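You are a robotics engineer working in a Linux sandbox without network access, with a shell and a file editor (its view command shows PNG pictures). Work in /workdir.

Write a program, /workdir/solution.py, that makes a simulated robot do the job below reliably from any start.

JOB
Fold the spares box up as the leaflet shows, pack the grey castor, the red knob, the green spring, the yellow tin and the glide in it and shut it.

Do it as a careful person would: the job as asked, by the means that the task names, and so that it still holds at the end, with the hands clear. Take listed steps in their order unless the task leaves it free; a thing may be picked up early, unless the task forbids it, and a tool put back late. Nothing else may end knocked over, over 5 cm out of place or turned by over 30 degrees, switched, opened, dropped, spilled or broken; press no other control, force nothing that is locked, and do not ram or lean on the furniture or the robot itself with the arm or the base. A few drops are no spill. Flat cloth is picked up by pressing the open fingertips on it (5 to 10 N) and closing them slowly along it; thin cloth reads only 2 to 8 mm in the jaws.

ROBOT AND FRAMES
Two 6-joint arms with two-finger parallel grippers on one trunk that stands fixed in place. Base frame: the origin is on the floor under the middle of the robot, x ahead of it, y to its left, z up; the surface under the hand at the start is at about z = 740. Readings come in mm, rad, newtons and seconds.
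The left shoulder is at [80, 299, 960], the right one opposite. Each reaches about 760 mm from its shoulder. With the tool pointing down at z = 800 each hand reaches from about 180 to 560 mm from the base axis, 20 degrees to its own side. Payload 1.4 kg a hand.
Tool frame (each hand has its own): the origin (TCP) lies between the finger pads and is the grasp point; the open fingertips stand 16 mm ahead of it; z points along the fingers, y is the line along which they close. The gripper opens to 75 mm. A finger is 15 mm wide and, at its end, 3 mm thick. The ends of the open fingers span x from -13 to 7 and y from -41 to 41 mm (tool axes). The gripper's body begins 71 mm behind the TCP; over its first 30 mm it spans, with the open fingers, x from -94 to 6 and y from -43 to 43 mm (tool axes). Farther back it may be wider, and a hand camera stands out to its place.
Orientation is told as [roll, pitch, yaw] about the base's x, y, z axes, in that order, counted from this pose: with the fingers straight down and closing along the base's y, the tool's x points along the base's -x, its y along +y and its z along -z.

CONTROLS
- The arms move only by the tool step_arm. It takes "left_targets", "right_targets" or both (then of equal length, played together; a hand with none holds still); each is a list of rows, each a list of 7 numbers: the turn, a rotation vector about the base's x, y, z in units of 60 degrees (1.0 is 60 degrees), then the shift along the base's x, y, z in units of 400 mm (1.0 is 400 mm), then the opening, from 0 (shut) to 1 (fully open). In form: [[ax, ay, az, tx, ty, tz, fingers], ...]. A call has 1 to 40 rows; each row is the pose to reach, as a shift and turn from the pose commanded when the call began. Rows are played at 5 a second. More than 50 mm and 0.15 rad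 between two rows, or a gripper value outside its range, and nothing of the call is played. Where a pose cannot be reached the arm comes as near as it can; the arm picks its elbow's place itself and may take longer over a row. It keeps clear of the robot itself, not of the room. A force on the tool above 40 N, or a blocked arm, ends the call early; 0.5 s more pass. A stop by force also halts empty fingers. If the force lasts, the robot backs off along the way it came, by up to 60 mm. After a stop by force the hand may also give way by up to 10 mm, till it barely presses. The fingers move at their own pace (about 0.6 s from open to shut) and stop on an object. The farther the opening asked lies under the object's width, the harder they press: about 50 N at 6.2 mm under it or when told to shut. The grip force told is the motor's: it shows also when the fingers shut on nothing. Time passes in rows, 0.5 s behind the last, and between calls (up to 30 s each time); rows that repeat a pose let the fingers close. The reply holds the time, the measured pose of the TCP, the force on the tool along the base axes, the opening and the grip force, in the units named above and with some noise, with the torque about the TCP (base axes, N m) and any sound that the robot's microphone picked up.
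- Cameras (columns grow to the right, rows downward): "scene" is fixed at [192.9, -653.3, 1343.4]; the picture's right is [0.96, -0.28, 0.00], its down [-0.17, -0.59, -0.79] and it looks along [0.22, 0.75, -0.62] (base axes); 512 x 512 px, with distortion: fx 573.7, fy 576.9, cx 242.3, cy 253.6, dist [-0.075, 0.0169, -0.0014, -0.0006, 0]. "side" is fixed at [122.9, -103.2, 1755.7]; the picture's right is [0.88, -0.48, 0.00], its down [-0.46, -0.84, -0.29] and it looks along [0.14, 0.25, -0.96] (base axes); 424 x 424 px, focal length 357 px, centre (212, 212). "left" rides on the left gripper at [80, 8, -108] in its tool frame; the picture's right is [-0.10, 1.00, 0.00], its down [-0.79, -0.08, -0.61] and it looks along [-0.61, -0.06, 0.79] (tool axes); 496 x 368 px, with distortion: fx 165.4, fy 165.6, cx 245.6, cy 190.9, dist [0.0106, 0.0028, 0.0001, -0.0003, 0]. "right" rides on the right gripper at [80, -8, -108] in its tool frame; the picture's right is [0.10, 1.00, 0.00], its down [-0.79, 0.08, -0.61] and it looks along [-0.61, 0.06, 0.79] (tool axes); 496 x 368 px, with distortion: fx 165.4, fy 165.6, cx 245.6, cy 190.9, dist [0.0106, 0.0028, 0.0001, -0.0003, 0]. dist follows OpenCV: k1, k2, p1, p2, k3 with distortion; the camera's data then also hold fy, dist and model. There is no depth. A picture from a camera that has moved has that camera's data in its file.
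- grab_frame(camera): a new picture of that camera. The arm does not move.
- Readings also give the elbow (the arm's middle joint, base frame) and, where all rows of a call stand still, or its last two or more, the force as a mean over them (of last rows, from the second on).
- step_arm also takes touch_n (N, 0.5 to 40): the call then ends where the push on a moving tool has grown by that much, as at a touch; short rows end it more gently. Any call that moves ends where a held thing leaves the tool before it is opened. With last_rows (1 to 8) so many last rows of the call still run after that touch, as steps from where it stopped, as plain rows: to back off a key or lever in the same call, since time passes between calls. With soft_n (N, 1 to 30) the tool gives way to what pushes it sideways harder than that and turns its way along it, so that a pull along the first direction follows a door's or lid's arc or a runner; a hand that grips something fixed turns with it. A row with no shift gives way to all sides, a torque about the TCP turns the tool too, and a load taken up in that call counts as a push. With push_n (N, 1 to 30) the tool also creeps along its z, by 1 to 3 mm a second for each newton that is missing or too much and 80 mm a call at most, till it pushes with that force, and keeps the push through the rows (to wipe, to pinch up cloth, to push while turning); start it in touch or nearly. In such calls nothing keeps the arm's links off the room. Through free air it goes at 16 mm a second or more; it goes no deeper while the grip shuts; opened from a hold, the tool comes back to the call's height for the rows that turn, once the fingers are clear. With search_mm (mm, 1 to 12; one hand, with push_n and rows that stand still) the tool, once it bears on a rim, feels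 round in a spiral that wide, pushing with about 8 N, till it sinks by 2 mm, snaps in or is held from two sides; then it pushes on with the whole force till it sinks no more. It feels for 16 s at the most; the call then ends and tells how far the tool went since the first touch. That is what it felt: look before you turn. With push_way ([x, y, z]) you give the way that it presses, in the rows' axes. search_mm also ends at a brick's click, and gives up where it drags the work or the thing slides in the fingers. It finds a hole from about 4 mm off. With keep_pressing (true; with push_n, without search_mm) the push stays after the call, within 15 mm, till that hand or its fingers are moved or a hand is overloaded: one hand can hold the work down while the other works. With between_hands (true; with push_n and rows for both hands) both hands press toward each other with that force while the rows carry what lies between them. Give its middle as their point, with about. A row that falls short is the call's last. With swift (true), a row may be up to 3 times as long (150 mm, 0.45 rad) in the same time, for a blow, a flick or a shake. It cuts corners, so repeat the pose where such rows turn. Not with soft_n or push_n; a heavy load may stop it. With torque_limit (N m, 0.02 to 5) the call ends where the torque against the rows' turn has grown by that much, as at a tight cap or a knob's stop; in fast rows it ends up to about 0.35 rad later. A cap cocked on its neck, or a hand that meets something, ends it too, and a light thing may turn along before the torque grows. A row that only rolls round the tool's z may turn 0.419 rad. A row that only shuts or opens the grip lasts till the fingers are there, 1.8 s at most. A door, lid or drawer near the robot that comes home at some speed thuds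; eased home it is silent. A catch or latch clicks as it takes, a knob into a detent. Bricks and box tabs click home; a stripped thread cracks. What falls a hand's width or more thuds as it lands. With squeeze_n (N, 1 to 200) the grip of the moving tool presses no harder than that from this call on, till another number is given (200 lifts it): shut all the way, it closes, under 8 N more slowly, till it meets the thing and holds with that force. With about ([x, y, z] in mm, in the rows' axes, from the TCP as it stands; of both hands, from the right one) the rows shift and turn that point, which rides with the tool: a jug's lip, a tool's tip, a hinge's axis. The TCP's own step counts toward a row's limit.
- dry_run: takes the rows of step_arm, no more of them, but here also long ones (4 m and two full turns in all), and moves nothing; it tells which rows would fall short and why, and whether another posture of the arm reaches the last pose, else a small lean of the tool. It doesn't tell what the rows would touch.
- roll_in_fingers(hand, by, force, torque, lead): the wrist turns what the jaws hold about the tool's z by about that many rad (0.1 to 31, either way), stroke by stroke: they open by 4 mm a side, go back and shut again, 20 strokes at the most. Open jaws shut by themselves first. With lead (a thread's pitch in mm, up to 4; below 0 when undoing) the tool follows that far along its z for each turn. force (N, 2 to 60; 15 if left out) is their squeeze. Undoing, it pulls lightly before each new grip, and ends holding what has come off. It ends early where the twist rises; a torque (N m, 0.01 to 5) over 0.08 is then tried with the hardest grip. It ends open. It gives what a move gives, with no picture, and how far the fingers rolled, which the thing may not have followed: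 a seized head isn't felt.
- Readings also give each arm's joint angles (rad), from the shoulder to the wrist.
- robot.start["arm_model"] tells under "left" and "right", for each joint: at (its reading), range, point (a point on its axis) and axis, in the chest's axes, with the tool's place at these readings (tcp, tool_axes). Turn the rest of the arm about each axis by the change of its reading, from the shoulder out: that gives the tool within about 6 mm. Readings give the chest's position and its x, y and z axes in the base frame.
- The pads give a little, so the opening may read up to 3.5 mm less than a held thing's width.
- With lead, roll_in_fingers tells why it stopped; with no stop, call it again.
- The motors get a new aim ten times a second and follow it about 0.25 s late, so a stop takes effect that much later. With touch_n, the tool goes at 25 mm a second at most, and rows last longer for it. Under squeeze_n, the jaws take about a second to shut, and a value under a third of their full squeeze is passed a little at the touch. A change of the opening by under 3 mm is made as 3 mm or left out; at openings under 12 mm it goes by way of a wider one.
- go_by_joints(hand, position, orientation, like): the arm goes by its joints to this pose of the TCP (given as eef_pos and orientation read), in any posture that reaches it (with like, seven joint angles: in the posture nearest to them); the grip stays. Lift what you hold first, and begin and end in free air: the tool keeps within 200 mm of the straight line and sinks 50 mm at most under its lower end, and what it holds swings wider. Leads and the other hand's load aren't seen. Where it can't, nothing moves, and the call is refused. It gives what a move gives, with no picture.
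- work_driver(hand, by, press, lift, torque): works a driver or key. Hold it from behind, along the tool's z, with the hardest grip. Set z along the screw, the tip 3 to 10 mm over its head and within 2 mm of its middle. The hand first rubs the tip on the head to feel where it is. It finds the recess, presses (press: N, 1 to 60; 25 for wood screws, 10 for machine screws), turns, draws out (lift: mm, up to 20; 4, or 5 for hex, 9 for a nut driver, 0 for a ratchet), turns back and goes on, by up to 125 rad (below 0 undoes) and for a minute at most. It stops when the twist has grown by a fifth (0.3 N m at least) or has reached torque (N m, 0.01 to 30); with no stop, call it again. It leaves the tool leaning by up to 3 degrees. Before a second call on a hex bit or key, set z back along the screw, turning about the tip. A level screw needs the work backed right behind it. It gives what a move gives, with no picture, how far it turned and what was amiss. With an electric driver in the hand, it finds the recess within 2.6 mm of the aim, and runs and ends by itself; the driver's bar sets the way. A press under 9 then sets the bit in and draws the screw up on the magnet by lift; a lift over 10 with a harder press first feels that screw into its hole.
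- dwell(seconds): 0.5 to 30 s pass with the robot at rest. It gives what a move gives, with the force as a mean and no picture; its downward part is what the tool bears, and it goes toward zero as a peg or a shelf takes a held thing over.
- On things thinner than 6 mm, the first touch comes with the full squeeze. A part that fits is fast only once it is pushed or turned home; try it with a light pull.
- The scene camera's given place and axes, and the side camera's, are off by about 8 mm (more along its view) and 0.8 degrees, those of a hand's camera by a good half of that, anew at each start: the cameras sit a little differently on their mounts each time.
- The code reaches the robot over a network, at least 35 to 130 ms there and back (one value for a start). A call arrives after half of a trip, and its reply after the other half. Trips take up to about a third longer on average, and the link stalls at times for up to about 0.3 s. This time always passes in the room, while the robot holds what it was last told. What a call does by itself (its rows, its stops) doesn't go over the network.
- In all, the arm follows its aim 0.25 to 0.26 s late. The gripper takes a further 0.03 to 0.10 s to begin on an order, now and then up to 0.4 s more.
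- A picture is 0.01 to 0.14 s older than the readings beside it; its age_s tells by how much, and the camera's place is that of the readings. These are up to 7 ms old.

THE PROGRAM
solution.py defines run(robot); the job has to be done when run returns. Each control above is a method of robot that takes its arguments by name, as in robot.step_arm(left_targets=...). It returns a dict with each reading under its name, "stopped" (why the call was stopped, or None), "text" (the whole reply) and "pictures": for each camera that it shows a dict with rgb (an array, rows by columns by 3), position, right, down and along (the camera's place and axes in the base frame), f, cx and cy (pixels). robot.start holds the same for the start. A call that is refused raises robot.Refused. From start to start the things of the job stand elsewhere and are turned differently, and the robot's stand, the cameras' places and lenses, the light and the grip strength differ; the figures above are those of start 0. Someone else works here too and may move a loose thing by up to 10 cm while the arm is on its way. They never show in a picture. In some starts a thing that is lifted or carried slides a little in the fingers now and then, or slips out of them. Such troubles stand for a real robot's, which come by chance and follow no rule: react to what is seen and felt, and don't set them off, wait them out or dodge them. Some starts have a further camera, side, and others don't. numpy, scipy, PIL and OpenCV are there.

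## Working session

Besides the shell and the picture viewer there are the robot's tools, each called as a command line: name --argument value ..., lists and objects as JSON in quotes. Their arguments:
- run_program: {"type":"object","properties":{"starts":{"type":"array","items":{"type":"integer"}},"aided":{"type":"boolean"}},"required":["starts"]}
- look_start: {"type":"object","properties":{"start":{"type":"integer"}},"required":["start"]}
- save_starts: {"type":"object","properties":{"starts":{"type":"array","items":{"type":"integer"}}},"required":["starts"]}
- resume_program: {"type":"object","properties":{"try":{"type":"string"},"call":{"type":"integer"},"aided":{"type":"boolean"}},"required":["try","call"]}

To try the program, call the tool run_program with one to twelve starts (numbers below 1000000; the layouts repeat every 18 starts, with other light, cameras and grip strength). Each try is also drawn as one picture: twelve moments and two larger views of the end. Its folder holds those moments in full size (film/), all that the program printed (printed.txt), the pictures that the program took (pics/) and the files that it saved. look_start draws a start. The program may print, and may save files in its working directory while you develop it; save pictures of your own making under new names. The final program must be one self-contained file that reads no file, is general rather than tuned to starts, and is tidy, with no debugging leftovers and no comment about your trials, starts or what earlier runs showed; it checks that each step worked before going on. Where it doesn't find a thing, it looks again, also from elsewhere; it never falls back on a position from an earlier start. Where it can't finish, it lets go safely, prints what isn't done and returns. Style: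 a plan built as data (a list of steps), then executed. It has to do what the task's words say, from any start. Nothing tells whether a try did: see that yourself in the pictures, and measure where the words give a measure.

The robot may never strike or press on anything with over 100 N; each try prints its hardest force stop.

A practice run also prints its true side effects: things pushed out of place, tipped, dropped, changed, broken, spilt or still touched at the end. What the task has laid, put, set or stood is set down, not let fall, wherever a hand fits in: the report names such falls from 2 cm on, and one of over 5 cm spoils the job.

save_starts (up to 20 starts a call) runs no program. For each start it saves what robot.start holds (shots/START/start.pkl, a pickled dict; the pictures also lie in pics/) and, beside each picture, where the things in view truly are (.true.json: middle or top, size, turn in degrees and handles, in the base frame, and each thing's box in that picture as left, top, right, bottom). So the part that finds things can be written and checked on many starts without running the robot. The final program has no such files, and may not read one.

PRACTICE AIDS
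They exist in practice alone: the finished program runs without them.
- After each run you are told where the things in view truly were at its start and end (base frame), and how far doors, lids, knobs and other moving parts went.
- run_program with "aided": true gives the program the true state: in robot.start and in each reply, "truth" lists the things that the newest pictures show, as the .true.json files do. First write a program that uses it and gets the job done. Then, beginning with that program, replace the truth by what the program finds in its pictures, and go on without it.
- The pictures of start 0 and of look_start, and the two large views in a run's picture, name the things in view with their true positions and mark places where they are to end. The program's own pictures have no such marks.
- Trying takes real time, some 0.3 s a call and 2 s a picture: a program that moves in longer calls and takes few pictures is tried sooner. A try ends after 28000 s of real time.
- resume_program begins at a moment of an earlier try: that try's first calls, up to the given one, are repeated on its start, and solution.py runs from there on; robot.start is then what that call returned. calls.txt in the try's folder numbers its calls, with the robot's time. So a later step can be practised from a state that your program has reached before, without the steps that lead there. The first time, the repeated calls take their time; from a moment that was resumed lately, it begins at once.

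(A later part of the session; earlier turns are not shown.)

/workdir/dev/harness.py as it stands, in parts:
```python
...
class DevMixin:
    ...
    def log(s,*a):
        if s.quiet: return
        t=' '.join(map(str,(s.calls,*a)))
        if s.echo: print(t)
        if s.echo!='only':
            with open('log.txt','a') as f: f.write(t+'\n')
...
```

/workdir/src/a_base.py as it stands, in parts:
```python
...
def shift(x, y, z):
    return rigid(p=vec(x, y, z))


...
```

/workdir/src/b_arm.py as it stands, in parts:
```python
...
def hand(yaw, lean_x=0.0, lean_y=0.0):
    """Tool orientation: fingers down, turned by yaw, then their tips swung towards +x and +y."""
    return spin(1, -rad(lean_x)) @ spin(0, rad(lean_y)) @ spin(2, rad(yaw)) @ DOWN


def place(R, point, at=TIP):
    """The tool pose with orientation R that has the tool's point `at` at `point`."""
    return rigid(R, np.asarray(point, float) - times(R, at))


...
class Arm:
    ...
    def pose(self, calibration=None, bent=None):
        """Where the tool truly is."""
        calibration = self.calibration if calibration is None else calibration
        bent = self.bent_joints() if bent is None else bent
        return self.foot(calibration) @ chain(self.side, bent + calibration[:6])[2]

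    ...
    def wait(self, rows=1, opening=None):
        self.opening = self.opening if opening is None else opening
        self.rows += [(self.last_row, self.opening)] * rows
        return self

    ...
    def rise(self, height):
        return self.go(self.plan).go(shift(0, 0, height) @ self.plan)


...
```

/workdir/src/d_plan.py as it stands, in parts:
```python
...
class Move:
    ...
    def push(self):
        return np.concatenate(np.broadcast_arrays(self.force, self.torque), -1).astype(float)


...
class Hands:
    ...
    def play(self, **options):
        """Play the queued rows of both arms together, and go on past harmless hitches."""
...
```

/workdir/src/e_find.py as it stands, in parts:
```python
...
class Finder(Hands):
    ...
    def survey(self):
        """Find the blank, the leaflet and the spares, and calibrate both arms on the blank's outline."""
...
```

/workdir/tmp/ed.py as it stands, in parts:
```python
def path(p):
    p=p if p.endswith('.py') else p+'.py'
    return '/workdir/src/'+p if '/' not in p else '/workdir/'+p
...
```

View /workdir/tmp/m.jpg

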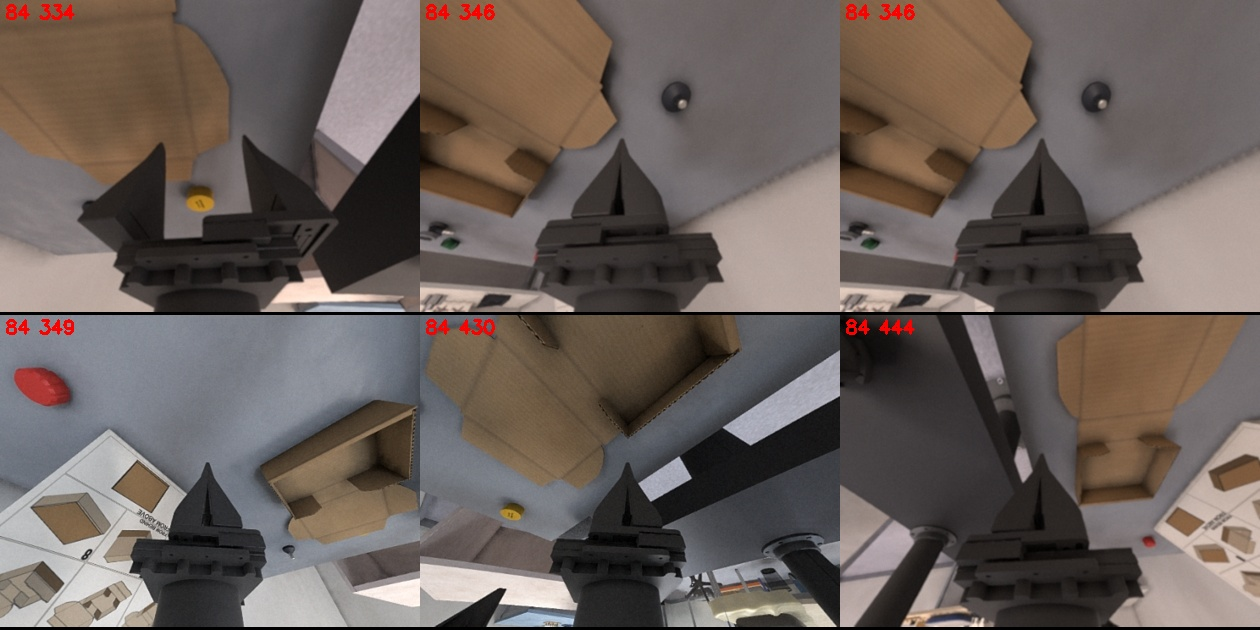

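```bash
cd /workdir; grep -E "yellow|^[0-9]+ shift|^[0-9]+ slide" runs/072_start84/log.txt | cut -c1-130 | head -20; awk '/===== 13/,/END/' runs/072_start84/log.txt | grep -vE "view|fit True" | cut -c1-190 | head -70
```

```text
24 yellow tin [346 321]/0 true [345 323 751]/7 tilt 0
97 shift [ 436 -123  -15] [405 -55  -7]
432 aside yellow tin
432 TROUBLE no hand can carry the yellow tin there ['stand_up:46', 'pick:61', 'pick:233', 'make_room:58', 'make_room:220']
484 aside yellow tin
484 TROUBLE no hand can carry the yellow tin there ['stand_up:46', 'pick:61', 'pick:233', 'make_room:58', 'make_room:220']
498 aside yellow tin
498 TROUBLE no hand can carry the yellow tin there ['stand_up:46', 'pick:61', 'pick:233', 'make_room:58', 'make_room:220']
512 aside yellow tin
512 TROUBLE no hand can carry the yellow tin there ['stand_up:46', 'pick:61', 'pick:233', 'make_room:58', 'make_room:220']
526 aside yellow tin
526 TROUBLE no hand can carry the yellow tin there ['stand_up:46', 'pick:61', 'pick:233', 'make_room:58', 'make_room:220']
541 aside yellow tin
541 TROUBLE no hand can carry the yellow tin there ['stand_up:46', 'pick:61', 'pick:233', 'make_room:58', 'make_room:220']
728 ===== 11 pack the yellow tin t=1645 real=2742
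728 plan_carry yellow tin left [20.  5.] 39 0.1s
731 TROUBLE the yellow tin is not where it was ['put_in:132', 'pack:413', 'carry:330', 'sight:73', 'sight:320']
757 plan_carry yellow tin left [300.   5.] 39 0.1s
760   sight yellow tin 1.2 [340 478]/0 true [338 479 751]/17 tilt 0
762   sight yellow tin 0.0 [340 478]/0 true [338 479 751]/17 tilt 0
786 ===== 13 shut the lid t=1782 real=2988
786 room 1 388,20,-3:1.1 0s
786 choose swinging_lid 1.07 left [  0. -90. -42.   0.] [  0. -71. -45. -20.  32.] 0.1s
786 route right None 0.3s
790 hold [ -3 -71  63] plan [  0 -71  61] w0.0 [  0   0 -11] F [  3   3 -13] 
795 choose tucking 0.36 right [ 0.  0.  0. 42.] None 0.1s
798 #steer [50] [-4 29 98] plan [ 0 31 95] w72.2 [ 0 -2 -2] F [ 0 -2 -4] 387 20 -3.0 back=90 Lbe=90 Lwing=88 Lside=90 lid=52 flap=63 Rbe=90 top=90
800 #steer [58] [-2 23 92] plan [ 0 24 89] w72.2 [ 0 -2 -3] F [ 3 -3 -5] 388 15 -2.0 back=90 Lbe=90 Lwing=88 Lside=90 lid=57 flap=63 Rbe=90 top=90
802 #steer [58] [-2 23 91] plan [ 0 24 89] w72.2 [ 0 -2 -3] F [ 4 -1 -4] 388 15 -2.0 back=90 Lbe=90 Lwing=88 Lside=90 lid=58 flap=63 Rbe=90 top=90
804 #steer [58] [-2 23 91] plan [ 0 24 89] w72.2 [ 0 -2 -3] F [ 3 -3 -3] 388 15 -2.0 back=90 front=90 Lbe=90 Lwing=88 lid=58 flap=64 Rbe=90 top=90
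804 steer [59, 60] [ -2 -71 116] plan [  0 -72 116] w0.0 [0 0 0] F [ 0  1 -2] 
806 #steer [58] [-2 22 90] plan [ 0 24 89] w72.2 [ 0 -4 -3] F [ 7 -4 -5] 388 15 -2.0 back=90 front=90 Lbe=90 Lwing=88 lid=59 flap=84 Rbe=90 top=90
806 steer [59, 80] [ -2 -66 106] plan [  0 -66 108] w0.0 [ 0  2 -1] F [ 3  3 -1] 
808 #steer [58] [-2 22 90] plan [ 0 24 89] w72.2 [ 0 -5 -3] F [ 3 -4 -4] 388 15 -2.0 back=90 front=90 Lbe=90 Lwing=88 lid=60 flap=105 Rbe=90 top=90
808 steer [59, 100] [ -4 -58  99] plan [  0 -58 103] w0.0 [ 0  4 -2] F [-1  3 -1] 
810 #steer [58] [-2 22 89] plan [ 0 24 89] w72.2 [ 0 -7 -3] F [ 1 -5 -2] 388 15 -2.0 back=90 front=90 Lbe=90 Lwing=88 lid=59 flap=120 Rbe=90 top=90
810 steer [59, 114] [ -4 -50  98] plan [  0 -53 101] w0.0 [ 0  6 -2] F [ 3  5 -2] 
812 #steer [58] [-2 22 89] plan [ 0 24 89] w72.2 [ 0 -7 -3] F [ 1 -6 -3] 388 15 -2.0 back=90 front=90 Lbe=90 Lwing=88 lid=59 flap=120 Rbe=90 top=90
812 steer [59, 114] [ -4 -50  98] plan [  0 -53 101] w0.0 [ 0  6 -2] F [ 3  5 -1] 
814 #steer [58] [-2 22 89] plan [ 0 24 89] w72.2 [ 0 -7 -3] F [ 1 -5 -4] 388 15 -2.0 back=90 front=90 Lbe=90 Lwing=88 lid=59 flap=120 Rbe=90 top=90
814 steer [59, 114] [ -4 -50  98] plan [  0 -53 101] w0.0 [ 0  6 -2] F [ 3  4 -3] 
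816 #steer [69] [-5  7 77] plan [ 0 17 79] w71.9 [ 0 -9 -8] F [ 3 -5 -5] 384 6 -4.0 back=90 front=90 Lbe=90 Lwing=88 lid=74 flap=135 Rbe=90 top=90
816 steer [69, 114] [ -8 -58  70] plan [  0 -59  78] w0.0 [ 0  7 -3] F [ 2  4 -3] 
818 #steer [76] [-6  5 68] plan [ 0 13 72] w71.9 [ 0 -8 -8] F [ 2 -6 -6] 384 6 -4.0 back=90 front=90 Lbe=90 Lwing=88 lid=80 flap=128 Rbe=90 top=90
818 steer [76, 114] [ -9 -63  52] plan [  0 -61  61] w0.0 [ 0  7 -2] F [ 2  4 -1] 
820 #steer [82] [-5  4 61] plan [ 0 10 66] w72.2 [ 0 -1 -8] F [ 2 -2 -7] 384 6 -4.0 back=90 front=90 Lbe=90 Lwing=88 lid=87 flap=93 Rbe=90 top=90
822 #steer [82] [-5  4 61] plan [ 0 10 66] w72.2 [ 0 -1 -8] F [ 3 -1 -6] 384 6 -4.0 back=90 front=90 Lbe=90 Lwing=88 lid=87 flap=93 Rbe=90 top=90
827 #steer [50] [-5 30 83] plan [ 0 31 95] w71.9 [ 0 -2 -2] F [-5  0  2] 384 7 -4.0 back=90 front=90 Lbe=90 Lwing=88 Lside=90 lid=82 flap=96 Rwing=-4 Rside=89 top=90
829 #steer [58] [-4 24 80] plan [ 0 24 89] w71.9 [ 0 -2 -3] F [ 5 -1 -2] 384 7 -4.0 back=90 front=90 Lbe=90 Lwing=88 Lside=90 lid=82 flap=96 Rwing=-4 Rside=89 top=90
831 #steer [58] [-4 24 81] plan [ 0 24 89] w71.9 [ 0 -2 -3] F [ 2 -1  0] 384 7 -4.0 back=90 front=90 Lbe=90 Lwing=88 Lside=90 lid=82 flap=96 Rwing=-4 Rside=89 top=90
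833 #steer [58] [-4 23 80] plan [ 0 24 89] w71.9 [ 0 -2 -3] F [ 3 -1 -1] 384 7 -4.0 back=90 front=90 Lbe=90 Lwing=88 Lside=90 lid=82 flap=96 Rwing=-4 Rside=89 top=90
833 steer [67, 58] [ -1 -79  97] plan [  0 -79  96] w0.0 [0 0 0] F [ 2  2 -2] 
835 #steer [58] [-3 19 82] plan [ 0 24 89] w71.9 [ 0 -4 -3] F [-1  0  1] 384 7 -4.0 back=90 front=90 Lbe=90 Lwing=88 Lside=90 lid=82 flap=96 Rwing=-4 Rside=89 top=90
835 steer [67, 80] [ -3 -67  89] plan [  0 -72  88] w0.0 [ 0  3 -1] F [ 2  2 -2] 
837 #steer [58] [-3 16 84] plan [ 0 24 89] w71.9 [ 0 -6 -3] F [ 0 -1  0] 384 7 -4.0 back=90 front=90 Lbe=90 Lwing=88 Lside=90 lid=82 flap=96 Rwing=-4 Rside=89 top=90
837 steer [67, 100] [ -3 -55  87] plan [  0 -64  84] w0.0 [ 0  5 -1] F [1 0 0] 
839 #steer [58] [-4 15 84] plan [ 0 24 89] w72.2 [ 0 -7 -3] F [ 0 -1 -1] 384 7 -4.0 back=90 front=90 Lbe=90 Lwing=88 Lside=90 lid=82 flap=96 Rwing=-3 Rside=89 top=90
839 steer [67, 114] [ -3 -46  88] plan [  0 -58  83] w0.0 [ 0  6 -1] F [ 2  1 -1] 
841 #steer [58] [-4 15 84] plan [ 0 24 89] w72.2 [ 0 -7 -3] F [ 1 -2  0] 384 7 -4.0 back=90 front=90 Lbe=90 Lwing=88 Lside=90 lid=82 flap=96 Rwing=-3 Rside=89 top=90
841 steer [67, 114] [ -3 -46  88] plan [  0 -58  83] w0.0 [ 0  6 -1] F [3 1 0] 
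843 #steer [58] [-4 15 84] plan [ 0 24 89] w72.2 [ 0 -7 -3] F [ 0 -2  0] 384 7 -4.0 back=90 front=90 Lbe=90 Lwing=88 Lside=90 lid=82 flap=96 Rwing=-3 Rside=89 top=90
843 steer [67, 114] [ -3 -46  88] plan [  0 -58  83] w0.0 [ 0  6 -1] F [ 3  2 -1] 
845 #steer [69] [-8  4 70] plan [ 0 17 79] w72.2 [ 0 -9 -7] F [ 1 -2 -3] 383 4 -3.0 back=90 front=90 Lbe=90 Lwing=88 Lside=90 lid=82 flap=96 Rwing=-3 Rside=89 top=90
845 steer [69, 114] [ -5 -48  76] plan [  0 -59  78] w0.0 [ 0  8 -3] F [-3 -1 -1] 
847 #steer [76] [-9  0 65] plan [ 0 13 72] w71.9 [ 0 -8 -8] F [ 3 -4 -2] 382 2 -3.0 back=90 front=90 Lbe=90 Lwing=88 Lside=90 lid=85 flap=94 Rwing=-7 Rside=89 top=90
847 steer [76, 114] [ -4 -46  69] plan [  0 -61  61] w0.0 [ 0  8 -2] F [ 0  0 -3] 
849 #steer [82] [-8  1 62] plan [ 0 10 66] w72.2 [ 0 -1 -8] F [ 3 -2 -6] 382 2 -3.0 back=90 front=90 Lbe=90 Lwing=88 Lside=90 lid=86 flap=93 Rwing=-10 Rside=89 top=90
851 #steer [82] [-8  1 62] plan [ 0 10 66] w72.2 [ 0 -1 -8] F [ 2 -1 -6] 382 2 -3.0 back=90 front=90 Lbe=90 Lwing=88 Lside=90 lid=87 flap=93 Rwing=-10 Rside=89 top=90
856 #steer [50] [-7 30 82] plan [ 0 31 95] w71.9 [ 0 -2 -2] F [-6  1  1] 382 9 -3.0 back=89 front=90 Lbe=90 Lwing=88 Lside=90 lid=83 flap=95 Rwing=-3 Rside=89 top=90
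858 #steer [58] [-6 25 79] plan [ 0 24 89] w71.9 [ 0 -2 -3] F [ 2  0 -1] 382 9 -3.0 back=89 front=90 Lbe=90 Lwing=88 Lside=90 lid=83 flap=95 Rwing=-3 Rside=89 top=90
860 #steer [58] [-6 25 79] plan [ 0 24 89] w71.9 [ 0 -2 -3] F [ 2 -1 -1] 382 9 -3.0 back=89 front=90 Lbe=90 Lwing=88 Lside=90 lid=83 flap=95 Rwing=-3 Rside=89 top=90
862 #steer [58] [-6 24 79] plan [ 0 24 89] w71.9 [ 0 -2 -3] F [ 2 -1  0] 382 9 -3.0 back=89 front=90 Lbe=90 Lwing=88 Lside=90 lid=83 flap=95 Rwing=-3 Rside=89 top=90
862 steer [68, 58] [  0 -79  94] plan [  0 -79  94] w0.0 [0 0 0] F [ 0  1 -3] 
864 #steer [58] [-6 20 80] plan [ 0 24 89] w71.9 [ 0 -4 -3] F [1 0 0] 382 9 -3.0 back=89 front=90 Lbe=90 Lwing=88 Lside=90 lid=83 flap=95 Rwing=-3 Rside=89 top=90
864 steer [68, 80] [ -2 -67  87] plan [  0 -72  86] w0.0 [ 0  3 -1] F [ 1  0 -2] 
866 #steer [58] [-7 17 83] plan [ 0 24 89] w72.2 [ 0 -6 -3] F [ 2 -1  1] 382 9 -3.0 back=89 front=90 Lbe=90 Lwing=88 Lside=90 lid=82 flap=95 Rwing=-3 Rside=89 top=90
866 steer [68, 100] [ -2 -55  86] plan [  0 -65  82] w0.0 [ 0  5 -1] F [ 5  2 -2] 
868 #steer [58] [-6 17 83] plan [ 0 24 89] w72.2 [ 0 -7 -3] F [ 3 -2  0] 382 8 -3.0 back=89 front=90 Lbe=90 Lwing=88 Lside=90 lid=82 flap=95 Rwing=-3 Rside=89 top=90
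868 steer [68, 114] [ -2 -45  85] plan [  0 -58  81] w0.0 [ 0  6 -1] F [ 2  1 -1] 
870 #steer [58] [-6 17 83] plan [ 0 24 89] w72.2 [ 0 -7 -3] F [ 2 -2  0] 382 8 -3.0 back=89 front=90 Lbe=90 Lwing=88 Lside=90 lid=82 flap=95 Rwing=-3 Rside=89 top=90
870 steer [68, 114] [ -2 -45  85] plan [  0 -58  81] w0.0 [ 0  6 -1] F [ 3  1 -1] 
872 #steer [58] [-7 17 83] plan [ 0 24 89] w72.2 [ 0 -7 -3] F [ 2 -2  0] 382 8 -3.0 back=89 front=90 Lbe=90 Lwing=88 Lside=90 lid=82 flap=95 Rwing=-2 Rside=89 top=90
872 steer [68, 114] [ -2 -45  85] plan [  0 -58  81] w0.0 [ 0  6 -1] F [ 2  2 -1] 
874 #steer [69] [-10   5  70] plan [ 0 17 79] w72.2 [ 0 -9 -7] F [ 3 -3 -2] 381 3 -3.0 back=89 front=90 Lbe=90 Lwing=88 Lside=90 lid=82 flap=95 Rwing=-2 Rside=89 top=90
874 steer [69, 114] [ -5 -46  78] plan [  0 -59  78] w0.0 [ 0  8 -3] F [ 1  1 -1] 
876 #steer [76] [-10   1  65] plan [ 0 13 72] w71.9 [ 0 -8 -8] F [ 5 -3 -2] 381 3 -3.0 back=89 front=90 Lbe=90 Lwing=88 Lside=90 lid=86 flap=93 Rwing=-7 Rside=89 top=90
876 steer [76, 114] [ -4 -45  69] plan [  0 -61  61] w0.0 [ 0  8 -2] F [ 2  1 -2] 
878 #steer [82] [-9  2 63] plan [ 0 10 66] w72.2 [ 0 -1 -8] F [ 3 -1 -6] 381 3 -3.0 back=89 front=90 Lbe=90 Lwing=88 Lside=90 lid=87 flap=92 Rwing=-9 Rside=89 top=90
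880 #steer [82] [-9  2 63] plan [ 0 10 66] w72.2 [ 0 -1 -8] F [ 3  0 -6] 381 3 -3.0 back=89 front=90 Lbe=90 Lwing=88 Lside=90 lid=87 flap=92 Rwing=-9 Rside=89 top=90
884 #steer [92] [-10   0  57] plan [ 0  7 54] w72.2 [  0   0 -11] F [  3  -1 -11] 381 3 -3.0 back=89 front=90 Lbe=90 Lwing=88 Lside=90 lid=91 flap=89 Rwing=-17 Rside=89 top=90
```

```bash
cd /workdir; cat > solution.py <<'E'
import sys; sys.path.insert(0,'/workdir/dev')
from harness import *
class P(Dev):
    data=[];tag=''
    def call(s,control,**kw):
        s.last=r=super().call(control,**kw);return r
    def play_some(s,options):
        out=super().play_some(options);r=s.last
        for a in s.arms:
            s.data.append((s.tag,s.calls,a.name,a.aim.copy(),a.told.copy(),np.array(r[a.name+'_force']),np.array(r[a.name+'_ft_torque']),np.array(r[a.name+'_joint angles']),a.push.copy(),r['stopped'],a.heading.copy(),len(a.rows)))
        return out
    def tour(s):
        for p,yaw in (((330,260,900),0),((420,200,860),-40),((300,330,880),50),((330,260,900),0)):
            for a in s.arms: a.go(place(hand(yaw*a.side),np.multiply(p,[1,a.side,1]))).wait(2)
            s.play()
@brief
def run(robot):
    J=P(robot);L,R=J.arms
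    try:
        J.tag='survey';J.survey()
        J.tag='tour';J.tour()
        def down(a,p,f): a.go(place(hand(0),np.multiply(p,[1,a.side,1])+[0,0,30]),opening=0).go(place(hand(0),np.multiply(p,[1,a.side,1])),[0,0,-f],step=6).wait(2)
        for k,(busy,how) in enumerate(((0,'force'),(1,'force'),(0,'left'),(1,'left'))):
            J.tag=f'hold{k}';down(L,(420,110,744),11);J.play();down(R,(420,-150,744),5);J.play()
            J.tag=f'stop{k}'
            try:
                if how=='force':
                    R.go(R.plan,[0,0,-55]).wait(3)
                    if busy: L.wait(3)
                    J.play()
                else:
                    R.rise(20);J.play()
                    R.go(shift(0,0,-30)@R.plan,step=4)
                    if busy: L.wait(3)
                    J.play(touch_n=6)
            except Trouble as e: J.log('T',e)
            J.tag=f'after{k}'
            for a in J.arms: a.wait(2)
            J.play()
            for a in J.arms: a.go(a.pose()).rise(60)
            J.play()
            J.tag=f'tour{k}';J.tour()
    finally: pickle.dump(J.data,open('aim.pkl','wb'))
E
```

```text
(no output)
```

run_program --starts '[84,76]' --aided true

```text
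start 84: the program ran to its end; ended at 73 s after 32 calls; force stops 0; side effects: spares pack lid is still touched; picture: runs/073_start84/film.png
truly, at the start (base frame, mm): spares box middle [434.0, -121.0, 741.0], turned -15.0 degrees; grey castor middle [300.0, -350.0, 760.0], turned -85.0 degrees; spares box inside top [434.0, -119.0, 743.0], turned -15.0 degrees; red knob middle [593.0, -403.0, 756.0], turned 113.0 degrees; green spring middle [312.0, -456.0, 753.0], turned -137.0 degrees; yellow tin middle [345.0, 323.0, 751.0], turned -83.0 degrees; glide middle [546.0, 264.0, 760.0], turned -96.0 degrees; spares box inner wall middle [392.0, -278.0, 741.0], turned to -0.0 degrees (shut 90.0, open 0.0); spares box wall top middle [399.0, -250.0, 741.0], turned to -0.0 degrees (shut 90.0, open 0.0); spares box front wall middle [407.0, -221.0, 741.0], turned to -0.0 degrees (shut 90.0, open 0.0); grey castor wheels middle [277.0, -352.0, 760.0], turned to -0.0 degrees (shut 0.0, open 360.0); spares box left front ear middle [288.0, -189.0, 741.0], turned to -0.0 degrees (shut 90.0, open 0.0); spares box right front ear middle [526.0, -252.0, 741.0], turned to -0.0 degrees (shut 90.0, open 0.0); spares box left side middle [315.0, -89.0, 741.0], turned to 0.0 degrees (shut 90.0, open 0.0); spares box right side middle [553.0, -153.0, 741.0], turned to 0.0 degrees (shut 90.0, open 0.0); spares box back wall middle [460.0, -21.0, 741.0], turned to -0.0 degrees (shut 90.0, open 0.0)
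truly, at the end (base frame, mm): spares box middle [434.0, -121.0, 742.0], turned -15.0 degrees; spares box inside top [434.0, -119.0, 743.0], turned -15.0 degrees; red knob middle [593.0, -403.0, 756.0], turned 113.0 degrees; green spring middle [312.0, -456.0, 753.0], turned -137.0 degrees; yellow tin middle [345.0, 323.0, 751.0], turned -83.0 degrees; glide middle [546.0, 264.0, 760.0], turned -96.0 degrees; spares box left lid wing middle [378.0, 105.0, 741.0], turned to 0.1 degrees (shut 90.0, open 0.0); spares box lid middle [485.0, 73.0, 741.0], turned to 0.0 degrees (shut 90.0, open 0.0); spares box left back ear middle [341.0, 10.0, 742.0], turned to 0.0 degrees (shut 90.0, open 0.0); spares box lid flap middle [510.0, 164.0, 741.0], turned to 0.1 degrees (shut 90.0, open 0.0); spares box back wall middle [460.0, -21.0, 742.0], turned to -0.0 degrees (shut 90.0, open 0.0); spares box left side middle [315.0, -89.0, 741.0], turned to 0.0 degrees (shut 90.0, open 0.0); spares box right lid wing middle [595.0, 48.0, 742.0], turned to 0.0 degrees (shut 90.0, open 0.0); spares box left front ear middle [288.0, -189.0, 741.0], turned to 0.0 degrees (shut 90.0, open 0.0); spares box right back ear middle [579.0, -54.0, 742.0], turned to -0.0 degrees (shut 90.0, open 0.0); spares box front wall middle [407.0, -221.0, 742.0], turned to -0.0 degrees (shut 90.0, open 0.0)
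truly, parts that move: spares box inner wall turns from 90 (shut) to 0 (open) degrees: -0 at the start, -0 to -0 on the way, -0 at the end; spares box wall top turns from 90 (shut) to 0 (open) degrees: -0 at the start, -0 to -0 on the way, -0 at the end; spares box front wall turns from 90 (shut) to 0 (open) degrees: -0 at the start, -0 to -0 on the way, -0 at the end; grey castor wheels turns from 0 (shut) to 360 (open) degrees: -0 at the start, -0 to -0 on the way, -0 at the end; spares box left front ear turns from 90 (shut) to 0 (open) degrees: -0 at the start, -0 to -0 on the way, 0 at the end; spares box right front ear turns from 90 (shut) to 0 (open) degrees: -0 at the start, -0 to -0 on the way, -0 at the end; spares box left side turns from 90 (shut) to 0 (open) degrees: 0 at the start, 0 to 0 on the way, 0 at the end; spares box right side turns from 90 (shut) to 0 (open) degrees: 0 at the start, 0 to 0 on the way, 0 at the end
EXC Trouble('a move was cut short: out of reach') ['run:24', 'play:78']

start 76: the program ran to its end; ended at 76 s after 32 calls; force stops 0; side effects: spares pack lid is still touched; picture: runs/073_start76/film.png
truly, at the start (base frame, mm): spares box middle [380.0, -38.0, 741.0], turned 2.0 degrees; grey castor middle [300.0, -300.0, 760.0], turned -85.0 degrees; spares box inside top [380.0, -37.0, 743.0], turned 2.0 degrees; red knob middle [263.0, -222.0, 756.0], turned -17.0 degrees; green spring middle [606.0, -134.0, 753.0], turned 162.0 degrees; yellow tin middle [490.0, 369.0, 751.0], turned 37.0 degrees; glide middle [667.0, 225.0, 760.0], turned 63.0 degrees; spares box left lid wing middle [260.0, 162.0, 741.0], turned to 0.0 degrees (shut 90.0, open 0.0); spares box lid middle [373.0, 163.0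, 741.0], turned to 0.0 degrees (shut 90.0, open 0.0); spares box left back ear middle [254.0, 59.0, 741.0], turned to 0.0 degrees (shut 90.0, open 0.0); spares box back wall middle [376.0, 65.0, 741.0], turned to -0.0 degrees (shut 90.0, open 0.0); spares box left front ear middle [262.0, -146.0, 741.0], turned to -0.0 degrees (shut 90.0, open 0.0); spares box wall top middle [386.0, -171.0, 741.0], turned to -0.0 degrees (shut 90.0, open 0.0); spares box front wall middle [384.0, -142.0, 741.0], turned to -0.0 degrees (shut 90.0, open 0.0); grey castor wheels middle [277.0, -302.0, 760.0], turned to -0.0 degrees (shut 0.0, open 360.0); spares box lid flap middle [369.0, 256.0, 741.0], turned to 0.0 degrees (shut 90.0, open 0.0)
truly, at the end (base frame, mm): spares box middle [380.0, -38.0, 742.0], turned 2.0 degrees; grey castor middle [300.0, -300.0, 760.0], turned -85.0 degrees; spares box inside top [380.0, -37.0, 743.0], turned 2.0 degrees; red knob middle [263.0, -222.0, 756.0], turned -17.0 degrees; green spring middle [606.0, -134.0, 753.0], turned 162.0 degrees; yellow tin middle [490.0, 369.0, 751.0], turned 37.0 degrees; glide middle [667.0, 225.0, 760.0], turned 63.0 degrees; spares box back wall middle [376.0, 65.0, 741.0], turned to -0.1 degrees (shut 90.0, open 0.0); spares box lid middle [373.0, 163.0, 741.0], turned to 0.1 degrees (shut 90.0, open 0.0); spares box right lid wing middle [485.0, 170.0, 742.0], turned to 0.1 degrees (shut 90.0, open 0.0); spares box right back ear middle [499.0, 69.0, 742.0], turned to 0.0 degrees (shut 90.0, open 0.0); spares box lid flap middle [369.0, 256.0, 742.0], turned to 0.0 degrees (shut 90.0, open 0.0); spares box right side middle [504.0, -34.0, 742.0], turned to 0.0 degrees (shut 90.0, open 0.0); spares box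 left lid wing middle [260.0, 162.0, 742.0], turned to 0.0 degrees (shut 90.0, open 0.0); spares box left side middle [257.0, -43.0, 742.0], turned to -0.0 degrees (shut 90.0, open 0.0); spares box front wall middle [384.0, -142.0, 742.0], turned to 0.0 degrees (shut 90.0, open 0.0)
truly, parts that move: spares box left lid wing turns from 90 (shut) to 0 (open) degrees: 0 at the start, 0 to 0 on the way, 0 at the end; spares box lid turns from 90 (shut) to 0 (open) degrees: 0 at the start, 0 to 0.1 on the way, 0.1 at the end; spares box left back ear turns from 90 (shut) to 0 (open) degrees: 0 at the start, 0 to 0 on the way, -0 at the end; spares box back wall turns from 90 (shut) to 0 (open) degrees: -0 at the start, -0.1 to -0 on the way, -0.1 at the end; spares box left front ear turns from 90 (shut) to 0 (open) degrees: -0 at the start, -0 to -0 on the way, -0 at the end; spares box wall top turns from 90 (shut) to 0 (open) degrees: -0 at the start, -0 to -0 on the way, -0 at the end; spares box front wall turns from 90 (shut) to 0 (open) degrees: -0 at the start, -0 to -0 on the way, 0 at the end; grey castor wheels turns from 0 (shut) to 360 (open) degrees: -0 at the start, -0 to -0 on the way, -0 at the end
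EXC Trouble('a move was cut short: out of reach') ['run:24', 'play:78']
```

```bash
cd /workdir; wc -l src/*.py; ls tmp | head -100; ls runs | tail -30
```

```text
   218 src/a_base.py
   235 src/b_arm.py
   267 src/c_sight.py
   287 src/d_plan.py
   327 src/e_find.py
   425 src/e_move.py
   350 src/f_fold.py
   178 src/g_lid.py
   237 src/h_job.py
  2524 total
K.sh
L.sh
a.png
a.txt
a1.py
a2.py
a3.py
an.py
b.txt
beads.py
c1.py
c2.py
c3.py
cal1.py
cal2.py
cal3.py
cal4.py
cal5.py
cal6.py
cal7.py
cal8.py
cal9.py
cast.pkl
cast2.py
cast3.py
cast4.py
cast5.py
cast6.py
cast7.py
castdata.py
col.py
crop.py
dbg.py
dry.py
e1.py
e2.py
e3.py
ed.py
end.py
fits.pkl
fuse.py
g.py
g1.py
g10.py
g10_0.pkl
g10_0.txt
g10_1.pkl
g10_1.txt
g11.py
g12.py
g12_0.pkl
g12_1.pkl
g2.py
g3.py
g4.py
g5.py
g6.py
g7.py
g8.py
g9.py
geo.py
h1.py
h2.py
h3.py
h3_0.txt
h3_1.txt
kin0.py
leaf.png
leaf.py
m.jpg
m.py
m0.png
m1.png
m2.png
map.log
map.pkl
map.py
mont.py
mos.png
o0.txt
o1.txt
o3.txt
o4.txt
o6.txt
oA.txt
oa0.txt
oa1.txt
off1.py
off2.py
off3.py
off4.py
off5.py
offall.py
offpack.py
ortho.py
ov54.png
ov57.png
ov64.png
ov65.png
p1.py
067_start52
068_start54
068_start55
068_start57
068_start58
068_start59
068_start62
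068_start64
068_start65
068_start66
068_start68
068_start69
068_start71
069_start71
070_start69
071_start69
072_start72
072_start74
072_start76
072_start77
072_start78
072_start79
072_start80
072_start83
072_start84
072_start85
072_start86
072_start87
073_start76
073_start84
```

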